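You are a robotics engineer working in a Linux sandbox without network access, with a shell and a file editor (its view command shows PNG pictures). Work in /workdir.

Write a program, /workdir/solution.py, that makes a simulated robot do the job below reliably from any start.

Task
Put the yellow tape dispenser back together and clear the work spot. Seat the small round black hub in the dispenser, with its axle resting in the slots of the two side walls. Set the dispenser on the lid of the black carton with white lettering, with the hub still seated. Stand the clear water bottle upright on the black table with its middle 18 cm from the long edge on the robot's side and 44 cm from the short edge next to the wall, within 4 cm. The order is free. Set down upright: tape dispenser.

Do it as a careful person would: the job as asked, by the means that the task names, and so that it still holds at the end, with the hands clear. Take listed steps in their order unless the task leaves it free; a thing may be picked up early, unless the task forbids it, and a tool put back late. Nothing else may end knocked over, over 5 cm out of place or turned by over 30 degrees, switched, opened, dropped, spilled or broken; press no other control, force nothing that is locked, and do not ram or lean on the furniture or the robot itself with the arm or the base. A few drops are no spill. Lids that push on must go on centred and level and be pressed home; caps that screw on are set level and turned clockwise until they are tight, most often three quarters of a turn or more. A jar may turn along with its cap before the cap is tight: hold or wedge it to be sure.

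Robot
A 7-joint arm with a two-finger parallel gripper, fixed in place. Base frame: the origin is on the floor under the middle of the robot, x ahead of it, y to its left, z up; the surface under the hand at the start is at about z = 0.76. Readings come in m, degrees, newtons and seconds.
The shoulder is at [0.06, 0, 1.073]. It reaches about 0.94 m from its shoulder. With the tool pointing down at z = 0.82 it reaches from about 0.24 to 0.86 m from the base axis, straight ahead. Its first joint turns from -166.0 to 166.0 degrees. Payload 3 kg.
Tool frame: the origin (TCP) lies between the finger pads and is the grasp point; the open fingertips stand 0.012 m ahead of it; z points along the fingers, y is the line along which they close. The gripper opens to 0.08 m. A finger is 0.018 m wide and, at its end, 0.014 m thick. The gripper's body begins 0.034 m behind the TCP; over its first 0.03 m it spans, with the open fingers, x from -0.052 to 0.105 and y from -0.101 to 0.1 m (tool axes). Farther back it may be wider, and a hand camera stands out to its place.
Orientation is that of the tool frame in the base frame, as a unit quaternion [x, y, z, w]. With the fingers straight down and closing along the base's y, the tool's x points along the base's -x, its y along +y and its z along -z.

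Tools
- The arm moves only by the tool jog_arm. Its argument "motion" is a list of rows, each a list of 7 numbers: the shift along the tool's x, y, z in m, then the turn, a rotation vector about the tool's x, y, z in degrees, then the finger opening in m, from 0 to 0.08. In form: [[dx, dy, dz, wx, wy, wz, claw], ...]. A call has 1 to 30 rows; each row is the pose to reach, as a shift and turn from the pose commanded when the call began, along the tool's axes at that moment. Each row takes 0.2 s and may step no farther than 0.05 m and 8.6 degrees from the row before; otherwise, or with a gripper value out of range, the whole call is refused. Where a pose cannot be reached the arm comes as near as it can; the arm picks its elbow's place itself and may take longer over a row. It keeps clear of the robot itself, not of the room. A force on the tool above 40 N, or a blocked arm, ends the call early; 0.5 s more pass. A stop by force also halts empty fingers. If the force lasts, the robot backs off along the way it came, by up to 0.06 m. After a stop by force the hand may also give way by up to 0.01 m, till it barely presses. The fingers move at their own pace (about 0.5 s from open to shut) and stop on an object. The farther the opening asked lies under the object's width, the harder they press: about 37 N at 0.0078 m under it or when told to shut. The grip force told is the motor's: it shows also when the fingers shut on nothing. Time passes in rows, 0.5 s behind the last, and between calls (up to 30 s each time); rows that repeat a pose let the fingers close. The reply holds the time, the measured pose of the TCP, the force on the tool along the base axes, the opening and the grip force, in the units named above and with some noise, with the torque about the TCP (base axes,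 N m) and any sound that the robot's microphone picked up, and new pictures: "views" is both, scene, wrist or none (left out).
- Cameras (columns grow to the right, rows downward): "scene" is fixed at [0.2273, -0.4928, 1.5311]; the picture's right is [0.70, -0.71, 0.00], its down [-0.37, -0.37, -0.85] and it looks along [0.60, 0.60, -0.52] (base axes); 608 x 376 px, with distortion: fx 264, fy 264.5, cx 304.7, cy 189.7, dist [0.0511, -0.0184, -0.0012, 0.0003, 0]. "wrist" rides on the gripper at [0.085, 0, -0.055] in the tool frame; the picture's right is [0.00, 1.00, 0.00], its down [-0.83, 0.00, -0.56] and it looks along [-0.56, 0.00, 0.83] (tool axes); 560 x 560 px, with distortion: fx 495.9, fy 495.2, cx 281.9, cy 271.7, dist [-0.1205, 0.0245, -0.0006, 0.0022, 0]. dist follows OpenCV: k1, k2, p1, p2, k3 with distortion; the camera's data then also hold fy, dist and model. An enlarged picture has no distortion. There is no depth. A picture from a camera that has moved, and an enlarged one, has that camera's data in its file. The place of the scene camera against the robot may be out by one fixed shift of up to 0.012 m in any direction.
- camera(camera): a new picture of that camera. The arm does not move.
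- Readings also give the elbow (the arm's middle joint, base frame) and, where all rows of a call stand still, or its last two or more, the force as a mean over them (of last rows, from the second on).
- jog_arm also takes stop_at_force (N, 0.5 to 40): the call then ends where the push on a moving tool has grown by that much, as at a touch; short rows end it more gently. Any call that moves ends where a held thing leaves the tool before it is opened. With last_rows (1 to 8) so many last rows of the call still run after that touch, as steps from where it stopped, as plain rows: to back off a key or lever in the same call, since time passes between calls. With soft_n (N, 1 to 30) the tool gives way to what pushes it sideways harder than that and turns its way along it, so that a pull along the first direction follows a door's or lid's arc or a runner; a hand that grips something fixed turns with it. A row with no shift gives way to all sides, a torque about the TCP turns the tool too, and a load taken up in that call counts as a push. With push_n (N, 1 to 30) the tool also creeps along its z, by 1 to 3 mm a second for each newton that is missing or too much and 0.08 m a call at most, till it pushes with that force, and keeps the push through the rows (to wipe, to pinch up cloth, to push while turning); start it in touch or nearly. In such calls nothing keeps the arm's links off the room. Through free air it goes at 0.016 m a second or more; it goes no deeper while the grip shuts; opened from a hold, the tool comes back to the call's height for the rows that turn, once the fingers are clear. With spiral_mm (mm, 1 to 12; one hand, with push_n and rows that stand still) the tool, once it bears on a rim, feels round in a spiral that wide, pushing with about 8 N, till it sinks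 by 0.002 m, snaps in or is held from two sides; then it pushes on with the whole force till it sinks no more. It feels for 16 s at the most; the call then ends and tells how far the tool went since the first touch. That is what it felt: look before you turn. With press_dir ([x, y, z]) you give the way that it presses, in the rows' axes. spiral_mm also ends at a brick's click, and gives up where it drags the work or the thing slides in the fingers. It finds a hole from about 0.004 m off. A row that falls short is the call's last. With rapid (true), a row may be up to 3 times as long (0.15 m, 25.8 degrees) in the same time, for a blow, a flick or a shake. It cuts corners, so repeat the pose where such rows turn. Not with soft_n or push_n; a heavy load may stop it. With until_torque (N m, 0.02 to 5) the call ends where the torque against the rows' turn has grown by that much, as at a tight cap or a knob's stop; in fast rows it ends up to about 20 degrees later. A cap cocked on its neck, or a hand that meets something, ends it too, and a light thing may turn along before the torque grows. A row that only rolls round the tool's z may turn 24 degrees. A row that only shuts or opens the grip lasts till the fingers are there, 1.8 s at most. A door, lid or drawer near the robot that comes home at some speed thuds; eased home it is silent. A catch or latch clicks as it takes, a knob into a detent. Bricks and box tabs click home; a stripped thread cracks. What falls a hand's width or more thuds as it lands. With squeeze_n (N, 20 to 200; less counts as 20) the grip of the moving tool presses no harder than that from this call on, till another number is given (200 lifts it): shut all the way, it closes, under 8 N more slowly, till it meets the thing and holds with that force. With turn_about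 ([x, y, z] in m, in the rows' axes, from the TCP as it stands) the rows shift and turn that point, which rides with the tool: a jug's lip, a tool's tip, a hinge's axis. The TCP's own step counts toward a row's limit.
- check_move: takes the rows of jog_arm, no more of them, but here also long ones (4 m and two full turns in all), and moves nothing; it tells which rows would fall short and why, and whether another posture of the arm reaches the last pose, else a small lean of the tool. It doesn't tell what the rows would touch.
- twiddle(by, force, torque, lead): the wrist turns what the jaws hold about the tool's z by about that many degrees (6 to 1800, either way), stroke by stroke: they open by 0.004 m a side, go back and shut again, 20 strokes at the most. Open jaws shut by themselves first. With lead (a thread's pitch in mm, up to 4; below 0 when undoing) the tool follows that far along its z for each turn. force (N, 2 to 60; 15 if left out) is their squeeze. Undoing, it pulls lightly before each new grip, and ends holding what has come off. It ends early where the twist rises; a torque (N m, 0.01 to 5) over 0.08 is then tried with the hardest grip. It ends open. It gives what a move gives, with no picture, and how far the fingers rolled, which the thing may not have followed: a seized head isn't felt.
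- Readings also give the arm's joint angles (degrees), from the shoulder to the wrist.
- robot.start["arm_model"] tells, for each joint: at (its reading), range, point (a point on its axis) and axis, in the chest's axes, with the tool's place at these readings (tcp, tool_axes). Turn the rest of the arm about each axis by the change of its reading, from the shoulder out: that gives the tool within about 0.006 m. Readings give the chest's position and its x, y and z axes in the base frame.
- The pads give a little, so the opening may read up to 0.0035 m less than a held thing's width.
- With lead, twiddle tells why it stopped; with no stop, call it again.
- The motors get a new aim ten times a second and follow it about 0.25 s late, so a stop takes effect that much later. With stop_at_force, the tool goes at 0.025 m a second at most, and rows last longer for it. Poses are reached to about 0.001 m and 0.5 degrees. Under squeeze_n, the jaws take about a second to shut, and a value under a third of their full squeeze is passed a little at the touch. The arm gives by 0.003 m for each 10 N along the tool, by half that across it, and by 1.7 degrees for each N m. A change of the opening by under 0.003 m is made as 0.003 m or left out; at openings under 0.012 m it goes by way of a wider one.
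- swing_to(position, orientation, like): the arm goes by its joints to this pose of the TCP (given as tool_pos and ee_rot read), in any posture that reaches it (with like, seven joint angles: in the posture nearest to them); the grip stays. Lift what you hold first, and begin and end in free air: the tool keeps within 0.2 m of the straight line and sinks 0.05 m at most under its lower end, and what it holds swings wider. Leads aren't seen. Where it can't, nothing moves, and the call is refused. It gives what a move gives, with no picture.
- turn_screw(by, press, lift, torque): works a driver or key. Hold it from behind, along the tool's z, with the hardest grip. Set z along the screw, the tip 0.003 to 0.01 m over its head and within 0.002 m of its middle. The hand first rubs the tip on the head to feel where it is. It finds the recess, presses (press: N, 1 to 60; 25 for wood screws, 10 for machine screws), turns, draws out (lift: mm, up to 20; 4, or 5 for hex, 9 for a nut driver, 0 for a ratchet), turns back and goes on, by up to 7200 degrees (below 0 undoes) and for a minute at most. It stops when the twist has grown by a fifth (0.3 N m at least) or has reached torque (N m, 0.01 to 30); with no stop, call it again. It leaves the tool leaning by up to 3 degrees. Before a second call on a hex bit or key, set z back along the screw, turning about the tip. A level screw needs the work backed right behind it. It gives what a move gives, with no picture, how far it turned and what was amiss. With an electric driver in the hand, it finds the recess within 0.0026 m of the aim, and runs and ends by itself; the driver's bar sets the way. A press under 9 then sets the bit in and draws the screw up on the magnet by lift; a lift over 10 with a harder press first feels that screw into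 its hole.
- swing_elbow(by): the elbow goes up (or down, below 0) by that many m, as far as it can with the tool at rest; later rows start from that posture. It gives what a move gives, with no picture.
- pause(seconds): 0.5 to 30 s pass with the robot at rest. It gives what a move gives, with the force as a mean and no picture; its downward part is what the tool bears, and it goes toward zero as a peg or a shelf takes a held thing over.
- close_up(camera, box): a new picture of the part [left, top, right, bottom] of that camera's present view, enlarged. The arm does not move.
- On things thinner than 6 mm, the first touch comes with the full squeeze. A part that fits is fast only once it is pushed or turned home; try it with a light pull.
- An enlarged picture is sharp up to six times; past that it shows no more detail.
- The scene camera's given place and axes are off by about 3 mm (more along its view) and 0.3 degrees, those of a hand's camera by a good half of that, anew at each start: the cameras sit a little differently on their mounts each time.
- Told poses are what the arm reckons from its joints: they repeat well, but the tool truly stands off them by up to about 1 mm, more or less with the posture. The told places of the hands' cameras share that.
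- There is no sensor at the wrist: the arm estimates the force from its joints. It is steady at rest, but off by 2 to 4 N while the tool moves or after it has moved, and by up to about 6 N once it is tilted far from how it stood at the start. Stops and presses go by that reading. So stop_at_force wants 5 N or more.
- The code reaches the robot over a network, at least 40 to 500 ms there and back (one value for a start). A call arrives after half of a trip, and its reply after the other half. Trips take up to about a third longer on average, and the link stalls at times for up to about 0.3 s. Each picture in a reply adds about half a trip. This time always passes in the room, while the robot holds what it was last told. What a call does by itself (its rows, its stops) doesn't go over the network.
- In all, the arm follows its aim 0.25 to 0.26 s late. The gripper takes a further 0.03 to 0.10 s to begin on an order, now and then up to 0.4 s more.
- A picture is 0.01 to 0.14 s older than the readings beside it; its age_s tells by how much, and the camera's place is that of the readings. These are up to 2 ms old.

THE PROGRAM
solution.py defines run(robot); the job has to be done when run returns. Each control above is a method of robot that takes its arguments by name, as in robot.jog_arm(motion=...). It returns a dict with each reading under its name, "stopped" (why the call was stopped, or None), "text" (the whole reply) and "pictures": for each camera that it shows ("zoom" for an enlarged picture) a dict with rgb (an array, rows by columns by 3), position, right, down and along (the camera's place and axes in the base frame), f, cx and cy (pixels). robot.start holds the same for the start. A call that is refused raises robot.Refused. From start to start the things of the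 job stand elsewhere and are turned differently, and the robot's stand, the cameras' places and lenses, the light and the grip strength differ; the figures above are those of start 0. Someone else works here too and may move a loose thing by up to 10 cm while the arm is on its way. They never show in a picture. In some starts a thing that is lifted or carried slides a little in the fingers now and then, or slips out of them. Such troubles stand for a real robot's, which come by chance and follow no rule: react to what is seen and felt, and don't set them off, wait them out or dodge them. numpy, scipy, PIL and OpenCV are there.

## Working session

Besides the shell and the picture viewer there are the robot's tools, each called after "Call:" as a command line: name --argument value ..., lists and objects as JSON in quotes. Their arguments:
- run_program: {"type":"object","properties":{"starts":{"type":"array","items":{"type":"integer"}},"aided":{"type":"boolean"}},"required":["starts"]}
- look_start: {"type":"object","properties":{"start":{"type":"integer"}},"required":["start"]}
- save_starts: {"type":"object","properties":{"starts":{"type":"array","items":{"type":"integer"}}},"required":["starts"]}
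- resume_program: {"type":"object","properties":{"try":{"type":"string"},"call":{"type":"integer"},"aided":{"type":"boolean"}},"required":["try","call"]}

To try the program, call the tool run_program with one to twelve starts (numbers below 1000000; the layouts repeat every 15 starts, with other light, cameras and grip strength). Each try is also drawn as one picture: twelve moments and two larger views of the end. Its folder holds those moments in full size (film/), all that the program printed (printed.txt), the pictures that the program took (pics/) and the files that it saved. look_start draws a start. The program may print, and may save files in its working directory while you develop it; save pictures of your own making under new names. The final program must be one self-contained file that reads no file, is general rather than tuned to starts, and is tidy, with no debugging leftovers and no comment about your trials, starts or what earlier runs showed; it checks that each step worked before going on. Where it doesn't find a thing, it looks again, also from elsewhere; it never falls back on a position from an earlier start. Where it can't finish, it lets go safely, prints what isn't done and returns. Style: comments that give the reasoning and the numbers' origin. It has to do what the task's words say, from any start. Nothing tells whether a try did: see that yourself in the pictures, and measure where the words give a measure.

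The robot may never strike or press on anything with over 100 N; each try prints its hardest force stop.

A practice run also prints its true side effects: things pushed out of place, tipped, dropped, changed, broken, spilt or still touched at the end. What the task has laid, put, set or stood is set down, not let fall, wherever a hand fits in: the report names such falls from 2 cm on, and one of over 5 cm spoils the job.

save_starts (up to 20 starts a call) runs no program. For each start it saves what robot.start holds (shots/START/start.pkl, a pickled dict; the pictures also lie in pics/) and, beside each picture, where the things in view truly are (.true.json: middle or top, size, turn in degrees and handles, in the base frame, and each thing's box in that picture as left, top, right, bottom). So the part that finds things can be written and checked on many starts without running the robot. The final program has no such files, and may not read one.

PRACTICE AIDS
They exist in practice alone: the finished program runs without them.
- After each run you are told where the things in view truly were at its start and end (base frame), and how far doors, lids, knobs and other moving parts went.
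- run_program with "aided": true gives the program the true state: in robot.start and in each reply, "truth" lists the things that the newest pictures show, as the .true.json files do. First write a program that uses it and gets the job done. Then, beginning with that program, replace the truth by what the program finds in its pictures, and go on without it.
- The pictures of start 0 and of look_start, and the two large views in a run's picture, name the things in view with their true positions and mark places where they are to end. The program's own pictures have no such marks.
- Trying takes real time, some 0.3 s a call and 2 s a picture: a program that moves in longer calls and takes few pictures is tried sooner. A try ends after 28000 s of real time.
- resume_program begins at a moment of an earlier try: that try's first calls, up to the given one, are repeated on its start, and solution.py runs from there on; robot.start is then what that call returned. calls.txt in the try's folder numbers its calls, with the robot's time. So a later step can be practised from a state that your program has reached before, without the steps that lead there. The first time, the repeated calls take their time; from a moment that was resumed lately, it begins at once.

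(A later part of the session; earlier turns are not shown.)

```bash
cd /workdir; ls; ls dev src; wc -l src/*; cat dev/build.sh
```

```text
__pycache__
dev
pics
runs
shots
solution.py
src
src_bak_0050
src_bak_041
src_bak_042
src_bak_043pre
src_bak_1739
start0
v
dev:
base.py
build.sh
debug.py
drop.sh
ex1.py
ex2.py
fithub.py
fitmodel.py
gaps.py
geo.py
hull.py
inject.py
inject2.py
inject3.py
kin.py
lib.py
mk.sh
mont.py
pk.py
plan.py
side.py
solution_042_debug.py
solution_043_debug.py
t.py
t10.py
t11.py
t12.py
t13.py
t14.py
t15.py
t16.py
t17.py
t2.py
t3.py
t4.py
t5.py
t6.py
t7.py
t8.py
t9.py

src:
10_geom.py
20_vision.py
30_arm.py
40_job.py
   97 src/10_geom.py
  517 src/20_vision.py
  298 src/30_arm.py
  714 src/40_job.py
 1626 total
#!/bin/bash
cd /workdir; cat src/*.py > solution.py; [ "$1" = final ] || cat dev/debug.py >> solution.py; python3 -m py_compile solution.py && wc -l solution.py
```

```bash
cd /workdir; cat src/40_job.py
```

```text
# ---------------------------------------------------------------- grips and carries

def width_grip(lean, roll=0):
    """The tool in the dispenser's frame, across both walls, the camera over the hub's end. The sides
    taper, so the pads bear with their lowest corners. Those have to lie over the centre of weight, 12 mm
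    ahead of the middle, and low, so that the dispenser may slide without being lost. The table holds
    the lowest grips that leave the hand about 3 mm from a seated hub and from the cutter (felt out)."""
    leans, along, up = np.transpose([(-30, 14, 63), (-20, 16, 63), (0, 19, 52), (12, 11.5, 51), (16, 8.3, 51),
                                     (20, 5, 53), (24, 3.5, 58), (28, 3, 64)])
    at = MM * np.array([np.interp(lean, leans, along), 0, np.interp(lean, leans, up)])
    return Pose(at, turn(X, roll) @ turn(Y, lean) @ axes_from(-Z, -X))


def wall_grip(side, lean, camera):
    """The tool in the dispenser's frame, pinching one wall of the empty well, with the camera over
    the hub's end (-1) or over the cutter (1), which it clears only when it leans back."""
    return Pose(MM * np.array([4, 22 * side, 70]), turn(Y, lean) @ axes_from(-Z, camera * X))


def tipped(side, degrees):
    """The dispenser's pose in its own frame after tipping about one long edge of its foot."""
    edge = Pose(41 * MM * side * Y)
    return edge @ Pose(np.zeros(3), turn(X, -side * degrees)) @ edge.inverse()


# The hub is taken across its diameter, 58 degrees off its axle: steep enough to clear the table
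# when it lies, and upright enough to clear the walls when it is seated. This is the hub in the tool.
HUB_IN_HAND = Pose(6 * MM * Z, axes_from(turn(Y, 180 - 58) @ Z, Y))


def insertion(dispenser, side, held=HUB_IN_HAND):
    """The tool pose that puts the held hub on its seat, with the hand on that side of the dispenser."""
    axle = side * dispenser.y
    seated = Pose(dispenser(Dispenser.SEAT), axes_from(axle, np.cross(axle, Z)))
    return seated @ Pose(held.at, axes_from(held.z, Y)).inverse()


def cap_grip(lean):
    """The tool in the bottle's frame, across the cap and a little low on it."""
    return Pose(-2 * MM * Z, turn(Y, lean) @ axes_from(-Z, X))


def backed(tool, distance):
    return tool.shifted(-distance * tool.z)


# Balls (x, y, z, radius) round the things, with room for them to sag or slide a little in the fingers.
BALLS = {"hub": MM * np.array([(0, 0, 0, 44)]),
         "dispenser": MM * np.array([(u, 0, 42, 62) for u in (-60, -20, 20, 60)]),
         "bottle": MM * np.array([(0, 0, z, 45) for z in (-198, -152, -107, -62)])}
LID_LIFT = 0.04     # how high the dispenser passes over the lid's edge


def carry_paths(start, goal, height):
    """Ways for a thing from above start to above goal at this height: straight or bowed, turning the
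    short or the long way round, the plainest first. A tilt at either end fades along the way."""
    first, last = (Rotation.from_matrix(turn(Z, -bearing(pose.x)) @ pose.axes).as_rotvec() for pose in (start, goal))
    short = (bearing(goal.x) - bearing(start.x) + 180) % 360 - 180
    way = (goal.at - start.at) * [1, 1, 0]
    aside = np.cross(Z, unit(way))
    for bow in (0, 0.07, -0.07, 0.14, -0.14):
        for yaw in (short, short - np.copysign(360, short)):
            shares = np.linspace(0, 1, 2 + int(max(np.linalg.norm(way) / 0.05, abs(yaw) / 12)))
            yield [Pose(np.r_[start.at[:2], height] + share * way + bow * np.sin(np.pi * share) * aside,
                        turn(Z, bearing(start.x) + share * yaw)
                        @ Rotation.from_rotvec(first + share * (last - first)).as_matrix()) for share in shares]


def margin_on(lid, dispenser):
    """How far the dispenser's foot stays inside the lid's edges."""
    return (Lid.HALF - np.abs(lid.local(dispenser(Dispenser.FOOT))[:, :2])).min()


def refit(model, picture, pose):
    """The pose made exact in a close picture; None if the thing is no longer about there."""
    found, share, _ = fit(model, pose, [picture], slack(xy=4 * MM, z=0.3 * MM, yaw=2), (8, 5, 3, 2, 1))
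    return found if share > 0.55 and found.near(pose, 0.012, 5) else None


def refit_dispenser(picture, pose):
    """From just above, its ends are out of view, so its place along its length stays as it was."""
    found = refit(Dispenser, picture, pose)
    return found and found.shifted((pose.at - found.at) @ found.x * found.x)


def refit_hub(picture, pose):
    hide_dispenser(picture)
    return match_hub(picture, [pose], shifts_within(6, 6, 0), slack(xy=3 * MM, z=MM, tilt=2, yaw=2), 0.65)


# ---------------------------------------------------------------- the job

class Job:
    def __init__(self, robot):
        self.room = Room()
        self.arm = Arm(robot, self.room)
        self.overview = []
        self.edge = self.bottle_goal = self.lid = self.places_on_lid = self.bare = None
        self.dispenser = self.hub = self.bottle = None      # as last seen
        self.wall_end = None        # the table's end at the wall, along the near edge
        self.hub_taken = False
        self.held = None            # what the hand holds: its name and its pose in the tool
        self.way_back = None        # the tool's poses from where that was taken
        self.regrips = 0            # how often a sliding load has been put back for a new grip
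        self.fallen = set()         # things that have slipped out and not been set down since

    # ------------------------------------------------------------ looking

    def sweep(self, tilt, spot=lambda pictures: None, turned=0):
        """Pictures from high up, round the robot, until spot finds something in them."""
        azimuths = np.arange(-70, 71, 35) + turned
        pictures = []
        for azimuth in azimuths if self.arm.joints[0] < 0 else azimuths[::-1]:
            eye = np.r_[SHOULDER[:2], 1.43] + 0.29 * heading(azimuth)
            self.arm.travel(view_of(eye, azimuth, tilt, 0))
            pictures.append(self.arm.look())
            found = spot(pictures[-1:])
            if found is not None:
                return found
        self.overview = pictures if tilt < 30 else self.overview

    def search(self, what, spot, tilts=(22, 45)):
        """Looks all round, then again from in between."""
        for turned in (0, -17):
            for tilt in tilts:
                found = self.sweep(tilt, spot, turned)
                if found is not None:
                    return found
        raise Setback(f"{what} is not to be seen")

    def survey(self):
        """Finds the table's edges, the wall, the bucket and the carton, and roughly the loose things."""
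        for turned in (0, -17):
            self.sweep(22, turned=turned)
            self.edge = spot_near_edge(self.overview)
            end = self.edge and spot_wall_end(self.overview, self.edge)
            if end:
                break
        else:
            raise Setback("the table's edges are not to be seen")
        side = np.sign(end)
        self.room.put("wall", self.edge @ Pose([0, end + side * 1.05, 3]), half=(9, 1))
        bucket = spot_bucket(self.overview)
        if bucket is not None:
            self.room.put("bucket", Pose(np.r_[bucket[:2], BUCKET_RIM + 0.015]), radius=BUCKET_RADIUS + 0.005)
            self.room.put("knob", Pose(np.r_[bucket[:2], BUCKET_TOP]), radius=0.03)
        # The bucket hides most of the short edge, so its corner is measured from above.
        corner = self.arm.view(self.edge([0, end - side * 0.06, 0]), 0.65, bearing(side * self.edge.y), 15)
        self.wall_end = spot_wall_end([corner], self.edge) or end
        self.bottle_goal = self.edge([BOTTLE_GOAL[0], self.wall_end - side * BOTTLE_GOAL[1], 0])
        self.bare = bare_ground(self.overview)
        self.keep("dispenser", spot_dispenser(self.overview, [TABLE_Z]))
        self.keep("bottle", spot_bottle(self.overview))
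        self.find_lid()

    def keep(self, name, pose):
        """Notes where a thing is, and puts a block round it for the arm to keep clear of."""
        setattr(self, name, pose)
        if pose is None:
            return None
        if name == "dispenser":
            self.room.put(name, Pose(pose.at + 0.11 * Z, turn(Z, bearing(pose.x))), half=(0.106, 0.041))
        elif name == "hub":
            self.room.put(name, Pose(pose.at + Hub.RADIUS * Z), radius=0.04)
        else:
            foot = pose(-Bottle.TO_FOOT * Z)
            top = np.r_[(pose.at + foot)[:2] / 2, max(pose.at[2] + 0.008, foot[2] + Bottle.RADIUS)]
            self.room.put(name, Pose(top, turn(Z, bearing(pose.z))),
                          half=(np.linalg.norm((pose.at - foot)[:2]) / 2, 0), radius=Bottle.RADIUS)
        return pose

    def find_lid(self):
        for _ in range(2):
            rough = self.lid or self.search("the carton", spot_lid, (45, 22))
            self.room.put("carton", rough, half=Lid.HALF)
            self.lid = spot_lid([self.arm.view(rough.at, 0.45, tilt=45)])
            if self.lid:
                self.room.put("carton", self.lid, half=Lid.HALF)
                self.places_on_lid = self.rate_places_on_lid()
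                return self.lid
        raise Setback("the carton's lid is not recognised")

    def on_table(self, points, margin):
        across, along, _ = self.edge.local(points).T
        return ((across > margin) & (across < TABLE_WIDTH - margin)
                & ((self.wall_end - along) * np.sign(self.wall_end) > margin))

    def surface_under(self, point):
        over_lid = (np.abs(self.lid.local(point)[:2]) < Lid.HALF).all() and point[2] > self.lid.at[2] - 0.02
        return self.lid.at[2] if over_lid else TABLE_Z

    def find(self, name, spot, view):
        """Looks closely where the thing was, or else all round, until a view aimed at it shows it."""
        for _ in range(4):
            rough = self.keep(name, getattr(self, name) or self.search(f"the {name}", spot))
            found = self.keep(name, spot([view(rough)]))
            if found and np.linalg.norm(found.at - rough.at) < 0.05:
                return found
        raise Setback(f"the {name} is not recognised")

    def find_dispenser(self):
        def spot(pictures):
            pose = spot_dispenser(pictures, [TABLE_Z, self.lid.at[2]])
            if pose and self.on_table(pose.at, 0) and abs(self.surface_under(pose.at + Z) - pose.at[2]) < 0.01:
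                return pose

        return self.find("dispenser", spot, lambda pose: self.arm.view(pose(Dispenser.MIDDLE), 0.36, tilt=30))

    def find_bottle(self):
        def view(pose):
            band = pose(-Bottle.TO_BAND * Z)
            return self.arm.view(pose.at, 0.33) if pose.z[2] > 0.5 else self.arm.view(band, 0.45, tilt=10)

        return self.find("bottle", spot_bottle, view)

    def find_hub(self):
        """Looks closely where the hub was, then at the dark discs on the table. One that has been
        dropped may stand on its rim, and then shows its circles only to a slanting view."""
        def places():
            if self.hub is not None:
                yield np.r_[self.hub.at[:2], TABLE_Z + Hub.LYING_HEIGHT]
            for turned in (None, 0, -17):
                if turned is not None:
                    self.sweep(22, turned=turned)
                discs = dark_discs(self.overview, SHOULDER + 0.3 * self.edge.x, 0.85)
                yield from discs[self.on_table(discs, 0.02) & (np.linalg.norm(discs - SHOULDER, axis=1) < 0.97)][:3]

        def sightings(place):
            picture = self.arm.view(place, 0.3, tilt=15)
            discs = dark_discs([picture], place, 0.2)[:3]
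            yield from (spot_lying_hub(picture, disc) for disc in discs)
            for disc, azimuth in product(discs[:1] if self.hub_taken else (), (0, 60, -60)):
                yield spot_standing_hub(self.arm.view(disc, 0.28, bearing(disc - SHOULDER) + azimuth, 50), disc)

        for place in places():
            for hub in filter(None, sightings(place)):
                return self.keep("hub", hub)
        raise Setback("the hub is not to be seen")

    def calibrate(self):
        """The camera sits a few millimetres off its told place, more than the hub's play in the
        fingers or in the slots. Seen from four sides, the hub's sharp circles tell by how much."""
        hub = self.find_hub()
        outward = bearing(hub.at - SHOULDER)
        pictures = [self.arm.view(hub.at, distance, outward + azimuth, tilt)
                    for azimuth, tilt, distance in ((-60, 35, 0.2), (20, 10, 0.18), (100, 35, 0.24), (175, 20, 0.18))]
        singles = [spot_lying_hub(picture, hub.at) for picture in pictures]
        if not all(singles):
            raise Setback("the hub is no longer where it was")
        # The single fits differ by the mount's error; solving for it first brings all circles within reach.
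        rows = np.vstack([np.c_[np.eye(3), -picture.tool.axes] for picture in pictures])
        first = np.linalg.lstsq(np.vstack([rows, 0.1 * np.eye(6)[3:]]),
                                np.r_[np.ravel([single.at for single in singles]), np.zeros(3)], rcond=None)[0]
        for picture in pictures:
            picture.correct(np.r_[first[3:], 0, 0, 0])
        guess = Pose(np.r_[first[:2], TABLE_Z + Hub.LYING_HEIGHT], singles[0].axes)
        hub, share, mount = fit(RINGED_FACE, guess, pictures, slack(xy=5 * MM, z=0.05 * MM, tilt=3),
                                (2, 1.5, 1.5, 1, 1, 0.6, 0.6), slack(3 * MM, 3 * MM, 0.2, 0.2))
        mount[:3] += first[3:]
        if share < 0.7 or np.linalg.norm(mount[:3]) > 9 * MM:
            raise Setback("the views of the hub don't agree")
        self.arm.mount_error = self.arm.mount_error + mount
        self.keep("hub", hub)

    def views_over_walls(self):
        """Up to four tool poses, well apart, that show a seated hub's face over a wall; the squarest and
        roomiest first. From more than 50 degrees aside, the hub's height could not be told."""
        rated, views = [], []
        for side, aside, tilt, distance in product((0, 180), range(-50, 51, 10), (50, 62, 72), (0.3, 0.24)):
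            tool = view_of(self.dispenser(Dispenser.SEAT), bearing(self.dispenser.y) + side + aside, tilt, distance)
            joints, cost = self.room.reach(tool)
            gap = 0 if joints is None else self.room.clearance(joints)[0]
            if gap > 0.02 and tool.at[2] > TABLE_Z + 0.2:
                rated.append((cost + (aside / 40) ** 2 + tilt / 12 - 15 * distance - 10 * min(gap, 0.1), tool))
        for _, tool in sorted(rated, key=lambda pair: pair[0]):
            if not any(tool.near(view, 0.07, 180) for view in views):
                views.append(tool)
        return views[:4]

    def find_hub_in_dispenser(self):
        """The hub's pose in the dispenser's frame, or None."""
        for tool in self.views_over_walls():
            self.arm.travel(tool)
            picture = self.arm.look()
            dispenser, share, _ = fit(Dispenser, self.dispenser, [picture], slack(xy=0.01, z=MM, yaw=5), (6, 4, 2, 1))
< truncated lines 287-433 >
... -7 * side, 7]) + slant @ (MM * np.array([0, 14 * side, -4])),
                    slant @ grip.axes)

    def plan_to_work_spot(self, empty):
        grips = self.dispenser_grips(empty)
        for goal in filter(self.is_workable, self.work_spots()[:60]):
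            for grip, side, tip in grips:
                path = self.plan_carry("dispenser", self.dispenser @ tipped(side, tip), goal, grip, (0.05, 0.09))
                if path:
                    return grip, side, tip, path, goal
        raise Setback("no way is found to bring the dispenser within easy reach")

    def bring_to_work_spot(self, empty):
        grip, side, tip, path, goal = self.plan_to_work_spot(empty)
        opening = 0.045 if side else OPEN
        start = self.approach("dispenser", lambda pose: pose @ self.entry(grip, side, tip), refit_dispenser, opening)
        if side:
            poses = between(self.arm.tool, start @ tipped(side, tip) @ grip, 4 * MM, 5)
            self.arm.jog(poses, np.linspace(opening, 0.017, len(poses)), squeeze_n=200)
        self.arm.clasp(200, *((0.010, 0.021) if side else (0.060, 0.072)))
        self.carry("dispenser", grip, path, goal)

    def rate_places_on_lid(self):
        """Poses for the dispenser on the lid with the grip that reaches them, the safest first. The
        carton bridges two pails, so the load stays within 55 mm of its middle across them. Where the
        lid is at the end of the arm's reach, the foot's near edge lands first, or the hand leans farther,
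        which costs depth of grip."""
        outward = heading(bearing(self.lid.at - SHOULDER))
        grips = [width_grip(lean) for lean in (16, 20, 24, 28)]
        places = []
        for x, y, yaw in product(MM * np.arange(-90, 91, 10), MM * np.arange(-55, 56, 11), range(0, 360, 15)):
            flat = self.lid @ Pose([x, y, 0], turn(Z, yaw))
            margin = margin_on(self.lid, flat)
            for tip in (0, 4, 8, 12) if margin > 0.009 and flat.x @ outward < -0.4 else ():
                pose = flat @ tipped(-np.sign(flat.y @ outward), tip)
                places += [(60 * max(0.035 - margin, 0) + 15 * abs(y) + tip / 12 + 220 * grip.at[2], pose, grip)
                           for grip in grips if within_span(pose.shifted(LID_LIFT * Z) @ grip)]
        rated = []
        for cost, pose, grip in sorted(places, key=lambda place: place[0]):
            if not rated or cost < min(rated)[0] + 0.3:
                cost += self.room.reach(pose.shifted(LID_LIFT * Z) @ grip, ["dispenser"])[1]
                rated.append((cost, len(rated), pose, grip))
        return [(pose, grip) for cost, _, pose, grip in sorted(rated)[:4] if np.isfinite(cost)]

    def plan_to_lid(self, start):
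        for goal, grip in self.places_on_lid:
            if self.room.reach(start @ grip, ["dispenser"])[1] < 3:
                path = self.plan_carry("dispenser", start, goal, grip, [LID_LIFT])
                if path:
                    return grip, path, goal

    def bring_to_lid(self, grip, path, goal):
        self.approach("dispenser", lambda pose: pose @ grip, refit_dispenser)
        self.arm.clasp(200, 0.060, 0.072)
        self.carry("dispenser", grip, path, goal)

    # ------------------------------------------------------------ the hub

    def hub_grip(self, skip):
        """The best grip on the hub from either face, in its frame; None if the hand has no room.
        The blocks named in skip are the ones that the fingers have to enter."""
        def cost(grip):
            tool = self.hub @ grip
            # Both fingers clear the table best when they close along a level line.
            return (8 * abs(tool.y[2]) + 3 * tool.z[2]
                    + self.room.reach(tool, skip)[1] + self.room.reach(backed(tool, 0.09))[1])

        grips = [Pose(np.zeros(3), turn(X, face) @ turn(Z, a)) @ HUB_IN_HAND.inverse()
                 for face, a in product((0, 180), range(0, 360, 10))]
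        grip = min((grip for grip in grips if (self.hub @ grip).z[2] < -0.3), key=cost)
        return grip if np.isfinite(cost(grip)) else None

    def take_hub(self, grip):
        hub = self.approach("hub", lambda pose: pose @ grip, refit_hub)
        self.arm.clasp(25, 0.070, 0.0775)
        self.hub_taken = True
        self.lift("hub", hub, 0.08)

    def hub_in_hand(self, picture):
        """The hub's pose in the tool's frame. Between flat pads it can slide, and turn about their normal."""
        guesses = [picture.tool @ Pose(HUB_IN_HAND.at, turn(Y, a) @ HUB_IN_HAND.axes) for a in range(-20, 21, 5)]
        shifts = shifts_within(15, 0, 15) @ picture.tool.axes.T
        hub = match_hub(picture, guesses, shifts, slack(5 * MM, 5 * MM, 4, 4), 0.65)
        if hub is None:
            raise Setback("the hub is not seen in the fingers as it should be")
        held = picture.tool.inverse() @ hub
        # Farther off than this along the axle, a finger meets a wall before the axle is in the slots.
        if abs(held.at @ held.z - HUB_IN_HAND.at @ HUB_IN_HAND.z) > 6 * MM:
            raise Setback("the hub has slid too far in the fingers")
        return held

    def aim_at_slots(self, side):
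        """Measures the dispenser and the held hub in the posture of the insertion itself, so that
        the errors of arm and camera drop out. Gives the tool's pose with the hub on its seat."""
        pictures = []
        for shift in (0.13 * Z + 0.12 * side * self.dispenser.y, 0.085 * Z):
            tool = insertion(self.dispenser, side).shifted(shift)
            self.arm.glide(tool) if self.arm.tool.near(tool, 0.2, 15) else self.arm.travel(tool)
            picture = self.arm.look()
            held = self.hub_in_hand(picture)
            picture.paint(picture.hidden, (picture.tool @ held)(Hub.BODY))
            pictures.append(picture)
            if not self.keep("dispenser", refit(Dispenser, picture, self.dispenser)):
                raise Setback("the dispenser is no longer where it was")
        dispenser, _, _ = fit(Dispenser, self.dispenser, pictures, slack(xy=3 * MM, z=MM, yaw=1), (2, 1, 1))
        # Across the walls is the line of sight; by touch, the gap's middle lies 1.1 mm farther than it looks.
        return insertion(dispenser, side, held).shifted(-1.1 * MM * side * dispenser.y)

    def seat_hub(self):
        """The held hub has 1.3 mm of play across the walls and 2 mm along them. If it lands on a wall,
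        14 mm or more above its seat, it is lifted and tried that much aside. Within 11.5 mm, the axle is
        inside the slots, even if a finger has met a wall."""
        side, _ = self.insertion_side(self.dispenser)
        for spread in (MM, 2 * MM):
            seated = self.aim_at_slots(side)
            height = 0.056      # with the drum just above the walls
            for along, across in ((0, 0), (0, 1.3), (0, -1.3), (2, 0), (-2, 0)):
                aim = seated.shifted(spread * (along * self.dispenser.x + across * self.dispenser.y))
                self.arm.settle(aim.shifted(height * Z))
                self.arm.feel(aim.shifted(-4 * MM * Z), 7, near=9 * MM)
                stop = self.arm.tool.at[2] - seated.at[2]
                if stop < 11.5 * MM:
                    self.hub = self.arm.tool @ self.held[1]
                    self.release()
                    return
                height = max(stop + 6 * MM, 0.024)
                self.arm.glide(aim.shifted(height * Z), step=0.01)
            self.arm.glide(seated.shifted(0.085 * Z), step=0.015)
        raise Setback("the hub does not go down into the slots")

    # ------------------------------------------------------------ the bottle

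    def plan_to_stand(self):
        """Start, grip, path and goal for the bottle, which may be left at any turn. A lying one is taken
        from above too. As its cap rises, it swings down between the pads until their friction holds it, about
        24 degrees short of upright, so it is planned as hanging like that from the start."""
        def ranked(at, turns, grip):
            poses = [Pose(at, axes) for axes in turns]
            costs = [max(self.room.reach(tool, ["bottle"])[1] for tool in (pose @ grip, backed(pose @ grip, 0.09)))
                     for pose in poses]
            return [(costs[k], poses[k]) for k in np.argsort(costs)[:5] if np.isfinite(costs[k])]

        upright = [turn(Z, yaw) for yaw in range(0, 360, 15)]
        hanging = [turn(Z, bearing(self.bottle.z)) @ turn(Y, 24) @ turn(Z, yaw) for yaw in (0, 180)]
        plans = []
        for lean in (-35, -20, -10, 0, 10, 20, 35):
            grip = cap_grip(lean)
            pairs = product(ranked(self.bottle.at, upright if self.bottle.z[2] > 0.5 else hanging, grip),
                            ranked(self.bottle_goal + Bottle.TO_FOOT * Z, upright, grip))
            plans += [(a + b + angle(start.x, goal.x) / 200 + abs(lean) / 60, start, grip, goal)
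                      for (a, start), (b, goal) in pairs]
        for _, start, grip, goal in sorted(plans, key=lambda plan: plan[0])[:25]:
            path = self.plan_carry("bottle", start, goal, grip, [0.035])
            if path:
                return start, grip, path, goal
        raise Setback("no way is found to carry the bottle")

    def move_bottle(self):
        """Carries it by the cap, which is stiff, and from which it hangs upright by itself."""
        start, grip, path, goal = self.plan_to_stand()
        self.approach("bottle", lambda pose: Pose(pose.at, start.axes) @ grip, partial(refit, Bottle))
        self.arm.clasp(20, 0.026, 0.035)
        self.carry("bottle", grip, path, goal)

    # ------------------------------------------------------------ the whole

    def prepare(self):
        if self.lid is None or self.bottle_goal is None:
            self.survey()
        self.calibrate()
        return True

    def work_on_dispenser(self):
        """Looks how dispenser and hub stand and does the next thing that is missing; True once nothing is."""
        dispenser = self.find_dispenser()
        inside = self.find_hub_in_dispenser() if self.hub_taken else None
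        if not inside or np.linalg.norm(inside.at - Dispenser.SEAT) > 6 * MM or "hub" in self.fallen:
            self.work_on_hub(inside)
            return False
        on_lid = dispenser.at[2] > TABLE_Z + 0.01
        if on_lid and margin_on(self.lid, dispenser) > 0 and "dispenser" not in self.fallen:
            return True
        if not on_lid:
            self.find_lid()
        plan = self.plan_to_lid(dispenser)
        if plan:
            self.bring_to_lid(*plan)
        elif on_lid and margin_on(self.lid, dispenser) > -0.02:
            return True     # it stands firm, and the hand can't get at it to do better
        else:
            self.bring_to_work_spot(empty=False)
        return False

    def work_on_hub(self, inside):
        """Seats the hub, or first moves a dispenser that stands too far out or in the hand's way."""
        if not inside:
            self.find_hub()
        grip = self.hub_grip(["hub", "dispenser"] if inside else ["hub"])
        if grip is None and np.linalg.norm(self.hub.at - self.dispenser.at) > 0.25:
            raise Setback("the hand has no room to take the hub")
        if grip and (inside or self.is_workable(self.dispenser)):
            self.take_hub(grip)
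            self.seat_hub()
        else:
            self.bring_to_work_spot(empty=not inside)

    def work_on_bottle(self):
        """The same for the bottle; half of the 4 cm allowed is left for the error of the table's edges."""
        bottle = self.find_bottle()
        off = np.linalg.norm((bottle.at - self.bottle_goal)[:2])
        if bottle.z[2] > 0.5 and off < 0.02 and "bottle" not in self.fallen:
            return True
        self.move_bottle()
        return False

    def recover(self):
        """Frees the hand. What it holds goes back the way it came, or, if that has failed too, is set
        down where it is. What it has lost is taken to lie under it, until a look tells more."""
        if self.held is None:
            if self.room.clearance(self.arm.joints)[0] < 0.015:
                self.release()
            return
        name, in_tool = self.held
        lost = self.arm.load_width is None
        if self.way_back and not lost:
            (origin, *path), self.way_back = self.way_back, None
            if path:
                self.convey(path[np.argmin([np.linalg.norm(pose.at - self.arm.tool.at) for pose in path])::-1])
            elif name == "hub":     # it has come by the joints, and may hang between the walls
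                self.arm.glide(self.arm.tool.shifted(0.06 * Z), step=0.015)
                self.arm.travel(origin.shifted(0.08 * Z))
            self.lower(origin)
        elif not lost:
            self.lower(self.landed(name, self.arm.tool @ in_tool) @ in_tool.inverse())
        self.keep(name, self.landed(name, self.arm.tool @ in_tool))
        self.release()
        if lost:
            self.fallen.add(name)

    def landed(self, name, pose):
        """The pose of a thing after it has sunk straight down onto the table or the lid."""
        body = {"hub": Hub.BODY, "dispenser": Dispenser.FOOT,
                "bottle": Bottle.RADIUS * ring(8) - Bottle.TO_FOOT * Z}[name]
        return pose.shifted((self.surface_under(pose.at) - pose(body)[:, 2].min()) * Z)

    def persist(self, work, attempts):
        """Calls work until it tells that all is done. After a setback the hand is freed first.
        The same setback four times in a row is taken to mean that the work can't be done."""
        troubles = []
        for attempt in range(attempts + 2):
            try:
                if troubles:
                    self.recover()
                if attempt >= attempts or len(troubles) >= 4 and len(set(troubles[-4:])) == 1:
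                    break
                if work():
                    return True
                troubles = []
            except Setback as setback:
                print("Setback:", setback)
                self.arm.setbacks += 1
                troubles.append(str(setback))
        return False

    def run(self):
        """The bottle comes last, since the elbow passes low over its goal on the way to the carton.
        It starts next to the carton, so after any trouble with it both are looked at once more."""
        dispenser_done = bottle_done = False
        for _ in range(2 if self.persist(self.prepare, 5) else 0):
            dispenser_done = self.persist(self.work_on_dispenser, 14)
            setbacks = self.arm.setbacks
            bottle_done = self.persist(self.work_on_bottle, 8)
            if self.arm.setbacks == setbacks:
                break
        if not dispenser_done:
            print("Not done: the dispenser does not stand on the lid with its hub seated.")
        if not bottle_done:
            print("Not done: the bottle does not stand at its place.")


def run(robot):
    Job(robot).run()
```

```bash
cd /workdir; sed -n 280,440p src/40_job.py
```

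```text
    def find_hub_in_dispenser(self):
        """The hub's pose in the dispenser's frame, or None."""
        for tool in self.views_over_walls():
            self.arm.travel(tool)
            picture = self.arm.look()
            dispenser, share, _ = fit(Dispenser, self.dispenser, [picture], slack(xy=0.01, z=MM, yaw=5), (6, 4, 2, 1))
            if share < 0.5:
                raise Setback("the dispenser is no longer where it was")
            hub = spot_hub_in(picture, dispenser)
            if hub:
                self.hub = hub
                self.room.blocks.pop("hub", None)
                return dispenser.inverse() @ hub
        return None

    # ------------------------------------------------------------ taking and setting down

    def approach(self, name, grip, refit, opening=OPEN):
        """Brings the open hand to the grip on a thing, measuring its pose again on the way in.
        grip gives the tool's pose for the thing's, refit the thing's pose in a picture, or None."""
        pose = getattr(self, name)
        self.arm.spread(opening)
        self.arm.travel(backed(grip(pose), 0.09))
        for distance in (0.09, 0.045):
            self.arm.glide(backed(grip(pose), distance))
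            pose = refit(self.arm.look(), pose)
            if pose is None:
                raise Setback(f"the {name} is no longer where it was")
        self.arm.settle(backed(grip(pose), 0.04))
        if self.arm.feel(grip(pose), 10, near=4 * MM) and not self.arm.tool.near(grip(pose), 4 * MM, 3):
            raise Setback(f"the fingers touched something on their way to the {name}")
        return pose

    def lift(self, name, pose, height):
        """Lifts the thing that the fingers have closed on. From now on it goes with the arm."""
        in_tool = self.arm.tool.inverse() @ pose
        self.held, self.way_back = (name, in_tool), [self.arm.tool]
        self.arm.load = np.c_[in_tool(BALLS[name][:, :3]), BALLS[name][:, 3]]
        self.room.blocks.pop(name, None)
        self.arm.glide(self.arm.tool.shifted(height * Z), step=0.012)

    def plan_carry(self, name, start, goal, grip, lifts):
        """The first path, as poses of the tool, that the arm can follow in one posture with itself and
        the thing clear of the room; None if there is none. To keep the way short, the dispenser's climb is spread,
        if it can be, over the stretch that stays 10 cm off everything: so far a loose thing may have been moved."""
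        joints, _ = self.room.reach(start @ grip, [name])
        if joints is None:
            return None
        climb = max(goal.at[2] - start.at[2], 0)
        for path in (path for lift in lifts for path in carry_paths(start, goal, start.at[2] + climb + lift)):
            centres = np.array([pose(BALLS[name][:, :3]) for pose in path])
            high, low = ((self.room.distance(centres - below * Z, [name, "table"]) - BALLS[name][:, 3]).min(1)
                         for below in (0, climb))
            if high.min() < min(0, high[0], high[-1]):
                continue
            for stretch in sorted({np.argmin(low > 0.1) if name == "dispenser" else 0, 0}, reverse=True):
                belows = np.r_[np.linspace(climb, 0, stretch), np.zeros(len(path))]
                tools = [pose.shifted(-below * Z) @ grip for pose, below in zip(path, belows)]
                tools[:1] = between(start @ grip, tools[0], 0.06, 10)
                if self.room.follow([*tools, goal @ grip], [name], joints) < 6:
                    return tools
        return None

    def sunk(self):
        """How far the load has slid down in the fingers: the dispenser narrows by 0.32 mm for each mm."""
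        return max(self.arm.load_width - self.arm.gap, 0) / 0.32

    def convey(self, path):
        """Goes along the path in short legs, higher by as much as the load has sunk, and feels after
        each how it sits. If it slides while the start is still nearer than the end, a new grip is safer;
        where new grips have not helped, it goes on as long as a good part of the pads still bears."""
        for first in range(0, len(path), 2):
            if self.way_back:
                if self.sunk() > (8 if self.regrips < 3 else 20) * MM and first < len(path) / 2:
                    self.regrips += 1
                    raise Setback(f"the {self.held[0]} slides in the fingers")
                self.way_back += path[first:first + 2]
            self.arm.glide(*(pose.shifted(self.sunk() * Z) for pose in path[first:first + 2]))

    def carry(self, name, grip, path, goal):
        self.lift(name, self.arm.tool @ grip.inverse(), 0.03)
        self.convey(path)
        if not self.lower(goal @ grip):
            raise Setback(f"the {name} did not come to rest at the height where it should")
        self.release()
        self.keep(name, goal)

    def lower(self, tool):
        """Lowers what is held; tells whether its weight was taken over about at this pose. The dispenser
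        weighs 10 N; for the light things the force is the least that the arm tells from its own noise."""
        tool = tool.shifted(self.sunk() * Z)
        self.arm.glide(tool.shifted(min(0.03, self.arm.tool.at[2] - tool.at[2]) * Z))
        self.arm.rest()
        touched = self.arm.feel(tool.shifted(-0.015 * Z), 14 if self.held[0] == "dispenser" else 6, near=0.021)
        return touched and self.arm.tool.at[2] < tool.at[2] + 0.025

    def release(self):
        """Opens by degrees, so that a thing that stands on an edge settles gently, and backs away."""
        if self.held:
            self.fallen.discard(self.held[0])
        self.held = None
        self.arm.spread(min(self.arm.gap + 0.024, OPEN))
        self.arm.glide(backed(self.arm.tool, 0.03), step=0.008)
        self.arm.glide(backed(self.arm.tool, 0.05))

    # ------------------------------------------------------------ the dispenser

    def insertion_side(self, dispenser):
        """The side from which the hub is best put in, and the cost of that."""
        return min((max(self.room.reach(insertion(dispenser, side).shifted(shift), ["dispenser", "hub"])[1]
                        for shift in (0 * Z, 0.08 * Z, 0.13 * Z + 0.12 * side * dispenser.y)), side)
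                   for side in (1, -1))[::-1]

    def is_workable(self, dispenser):
        """Whether the hub can be put in here with ease, and the whole then be carried to the lid."""
        return (dispenser.at[2] < TABLE_Z + 0.01 and self.insertion_side(dispenser)[1] < 2.5
                and self.plan_to_lid(dispenser) is not None)

    def work_spots(self):
        """Other bare places at middle reach for the dispenser, its cutter toward the robot; the best first."""
        spots = []
        for radius, azimuth, yaw in product(np.arange(0.48, 0.69, 0.04), range(-90, 91, 4), (0, -20, 20)):
            pose = Pose(np.r_[SHOULDER[:2], TABLE_Z] + radius * heading(azimuth), turn(Z, azimuth + 180 + yaw))
            spine = pose(np.outer((-0.065, -0.02, 0.02, 0.065), X))
            bare = map_coordinates(self.bare, (spine - GROUND[0, 0]).T[:2] / CELL, order=1).min()
            room = self.room.distance(spine + 0.02 * Z, ["dispenser", "table"]).min()
            way = np.linalg.norm(pose.at - self.dispenser.at)
            if self.on_table(spine, 0.08).all() and room > 0.11 and bare > 0.02 and way > 0.03:
                spots.append((60 * max(0.075 - bare, 0) + 10 * max(0.17 - room, 0) + 8 * abs(radius - 0.6)
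                              + abs(yaw) / 60 + way, pose))
        return [pose for _, pose in sorted(spots, key=lambda pair: pair[0])]

    def dispenser_grips(self, empty):
        """Ways to take the dispenser, the easiest first, as (grip, wall side, tipping angle).
        Where it stands too far out for the hand to come down square on it, a slanting pinch on the
        near wall still reaches; the dispenser then tips toward the robot to meet the pads."""
        ways = [(abs(lean) / 40 + abs(roll) / 6, width_grip(lean, roll), 0, 0)
                for lean, roll in product((-28, -20, -10, 0, 12, 20, 26), (-4, 0, 4)) if empty or lean > 0]
        ways += [(1.5 + tip / 12 + abs(lean) / 25, wall_grip(side, lean, camera), side, tip)
                 for side, tip, lean, camera in product((1, -1), range(0, 36, 5), range(-38, 23, 12), (-1, 1))
                 if empty and (camera < 0 or lean < -20)]
        costs = [cost + max(self.room.reach(pose, ["dispenser"])[1] for pose in (tool, tool.shifted(0.07 * Z)))
                 for cost, *way in ways for tool in [self.dispenser @ self.entry(*way)]]
        return [ways[k][1:] for k in np.argsort(costs)[:8] if np.isfinite(costs[k])]

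    @staticmethod
    def entry(grip, side, tip):
        """The tool in the frame of the standing dispenser as the fingers begin to close. For a pinch it
        stands outward of the wall, so that the inner finger has room in the well."""
        if not side:
            return grip
        slant = turn(X, -side * tip)
        return Pose(grip.at + MM * np.array([0, -7 * side, 7]) + slant @ (MM * np.array([0, 14 * side, -4])),
                    slant @ grip.axes)

    def plan_to_work_spot(self, empty):
        grips = self.dispenser_grips(empty)
        for goal in filter(self.is_workable, self.work_spots()[:60]):
            for grip, side, tip in grips:
                path = self.plan_carry("dispenser", self.dispenser @ tipped(side, tip), goal, grip, (0.05, 0.09))
```

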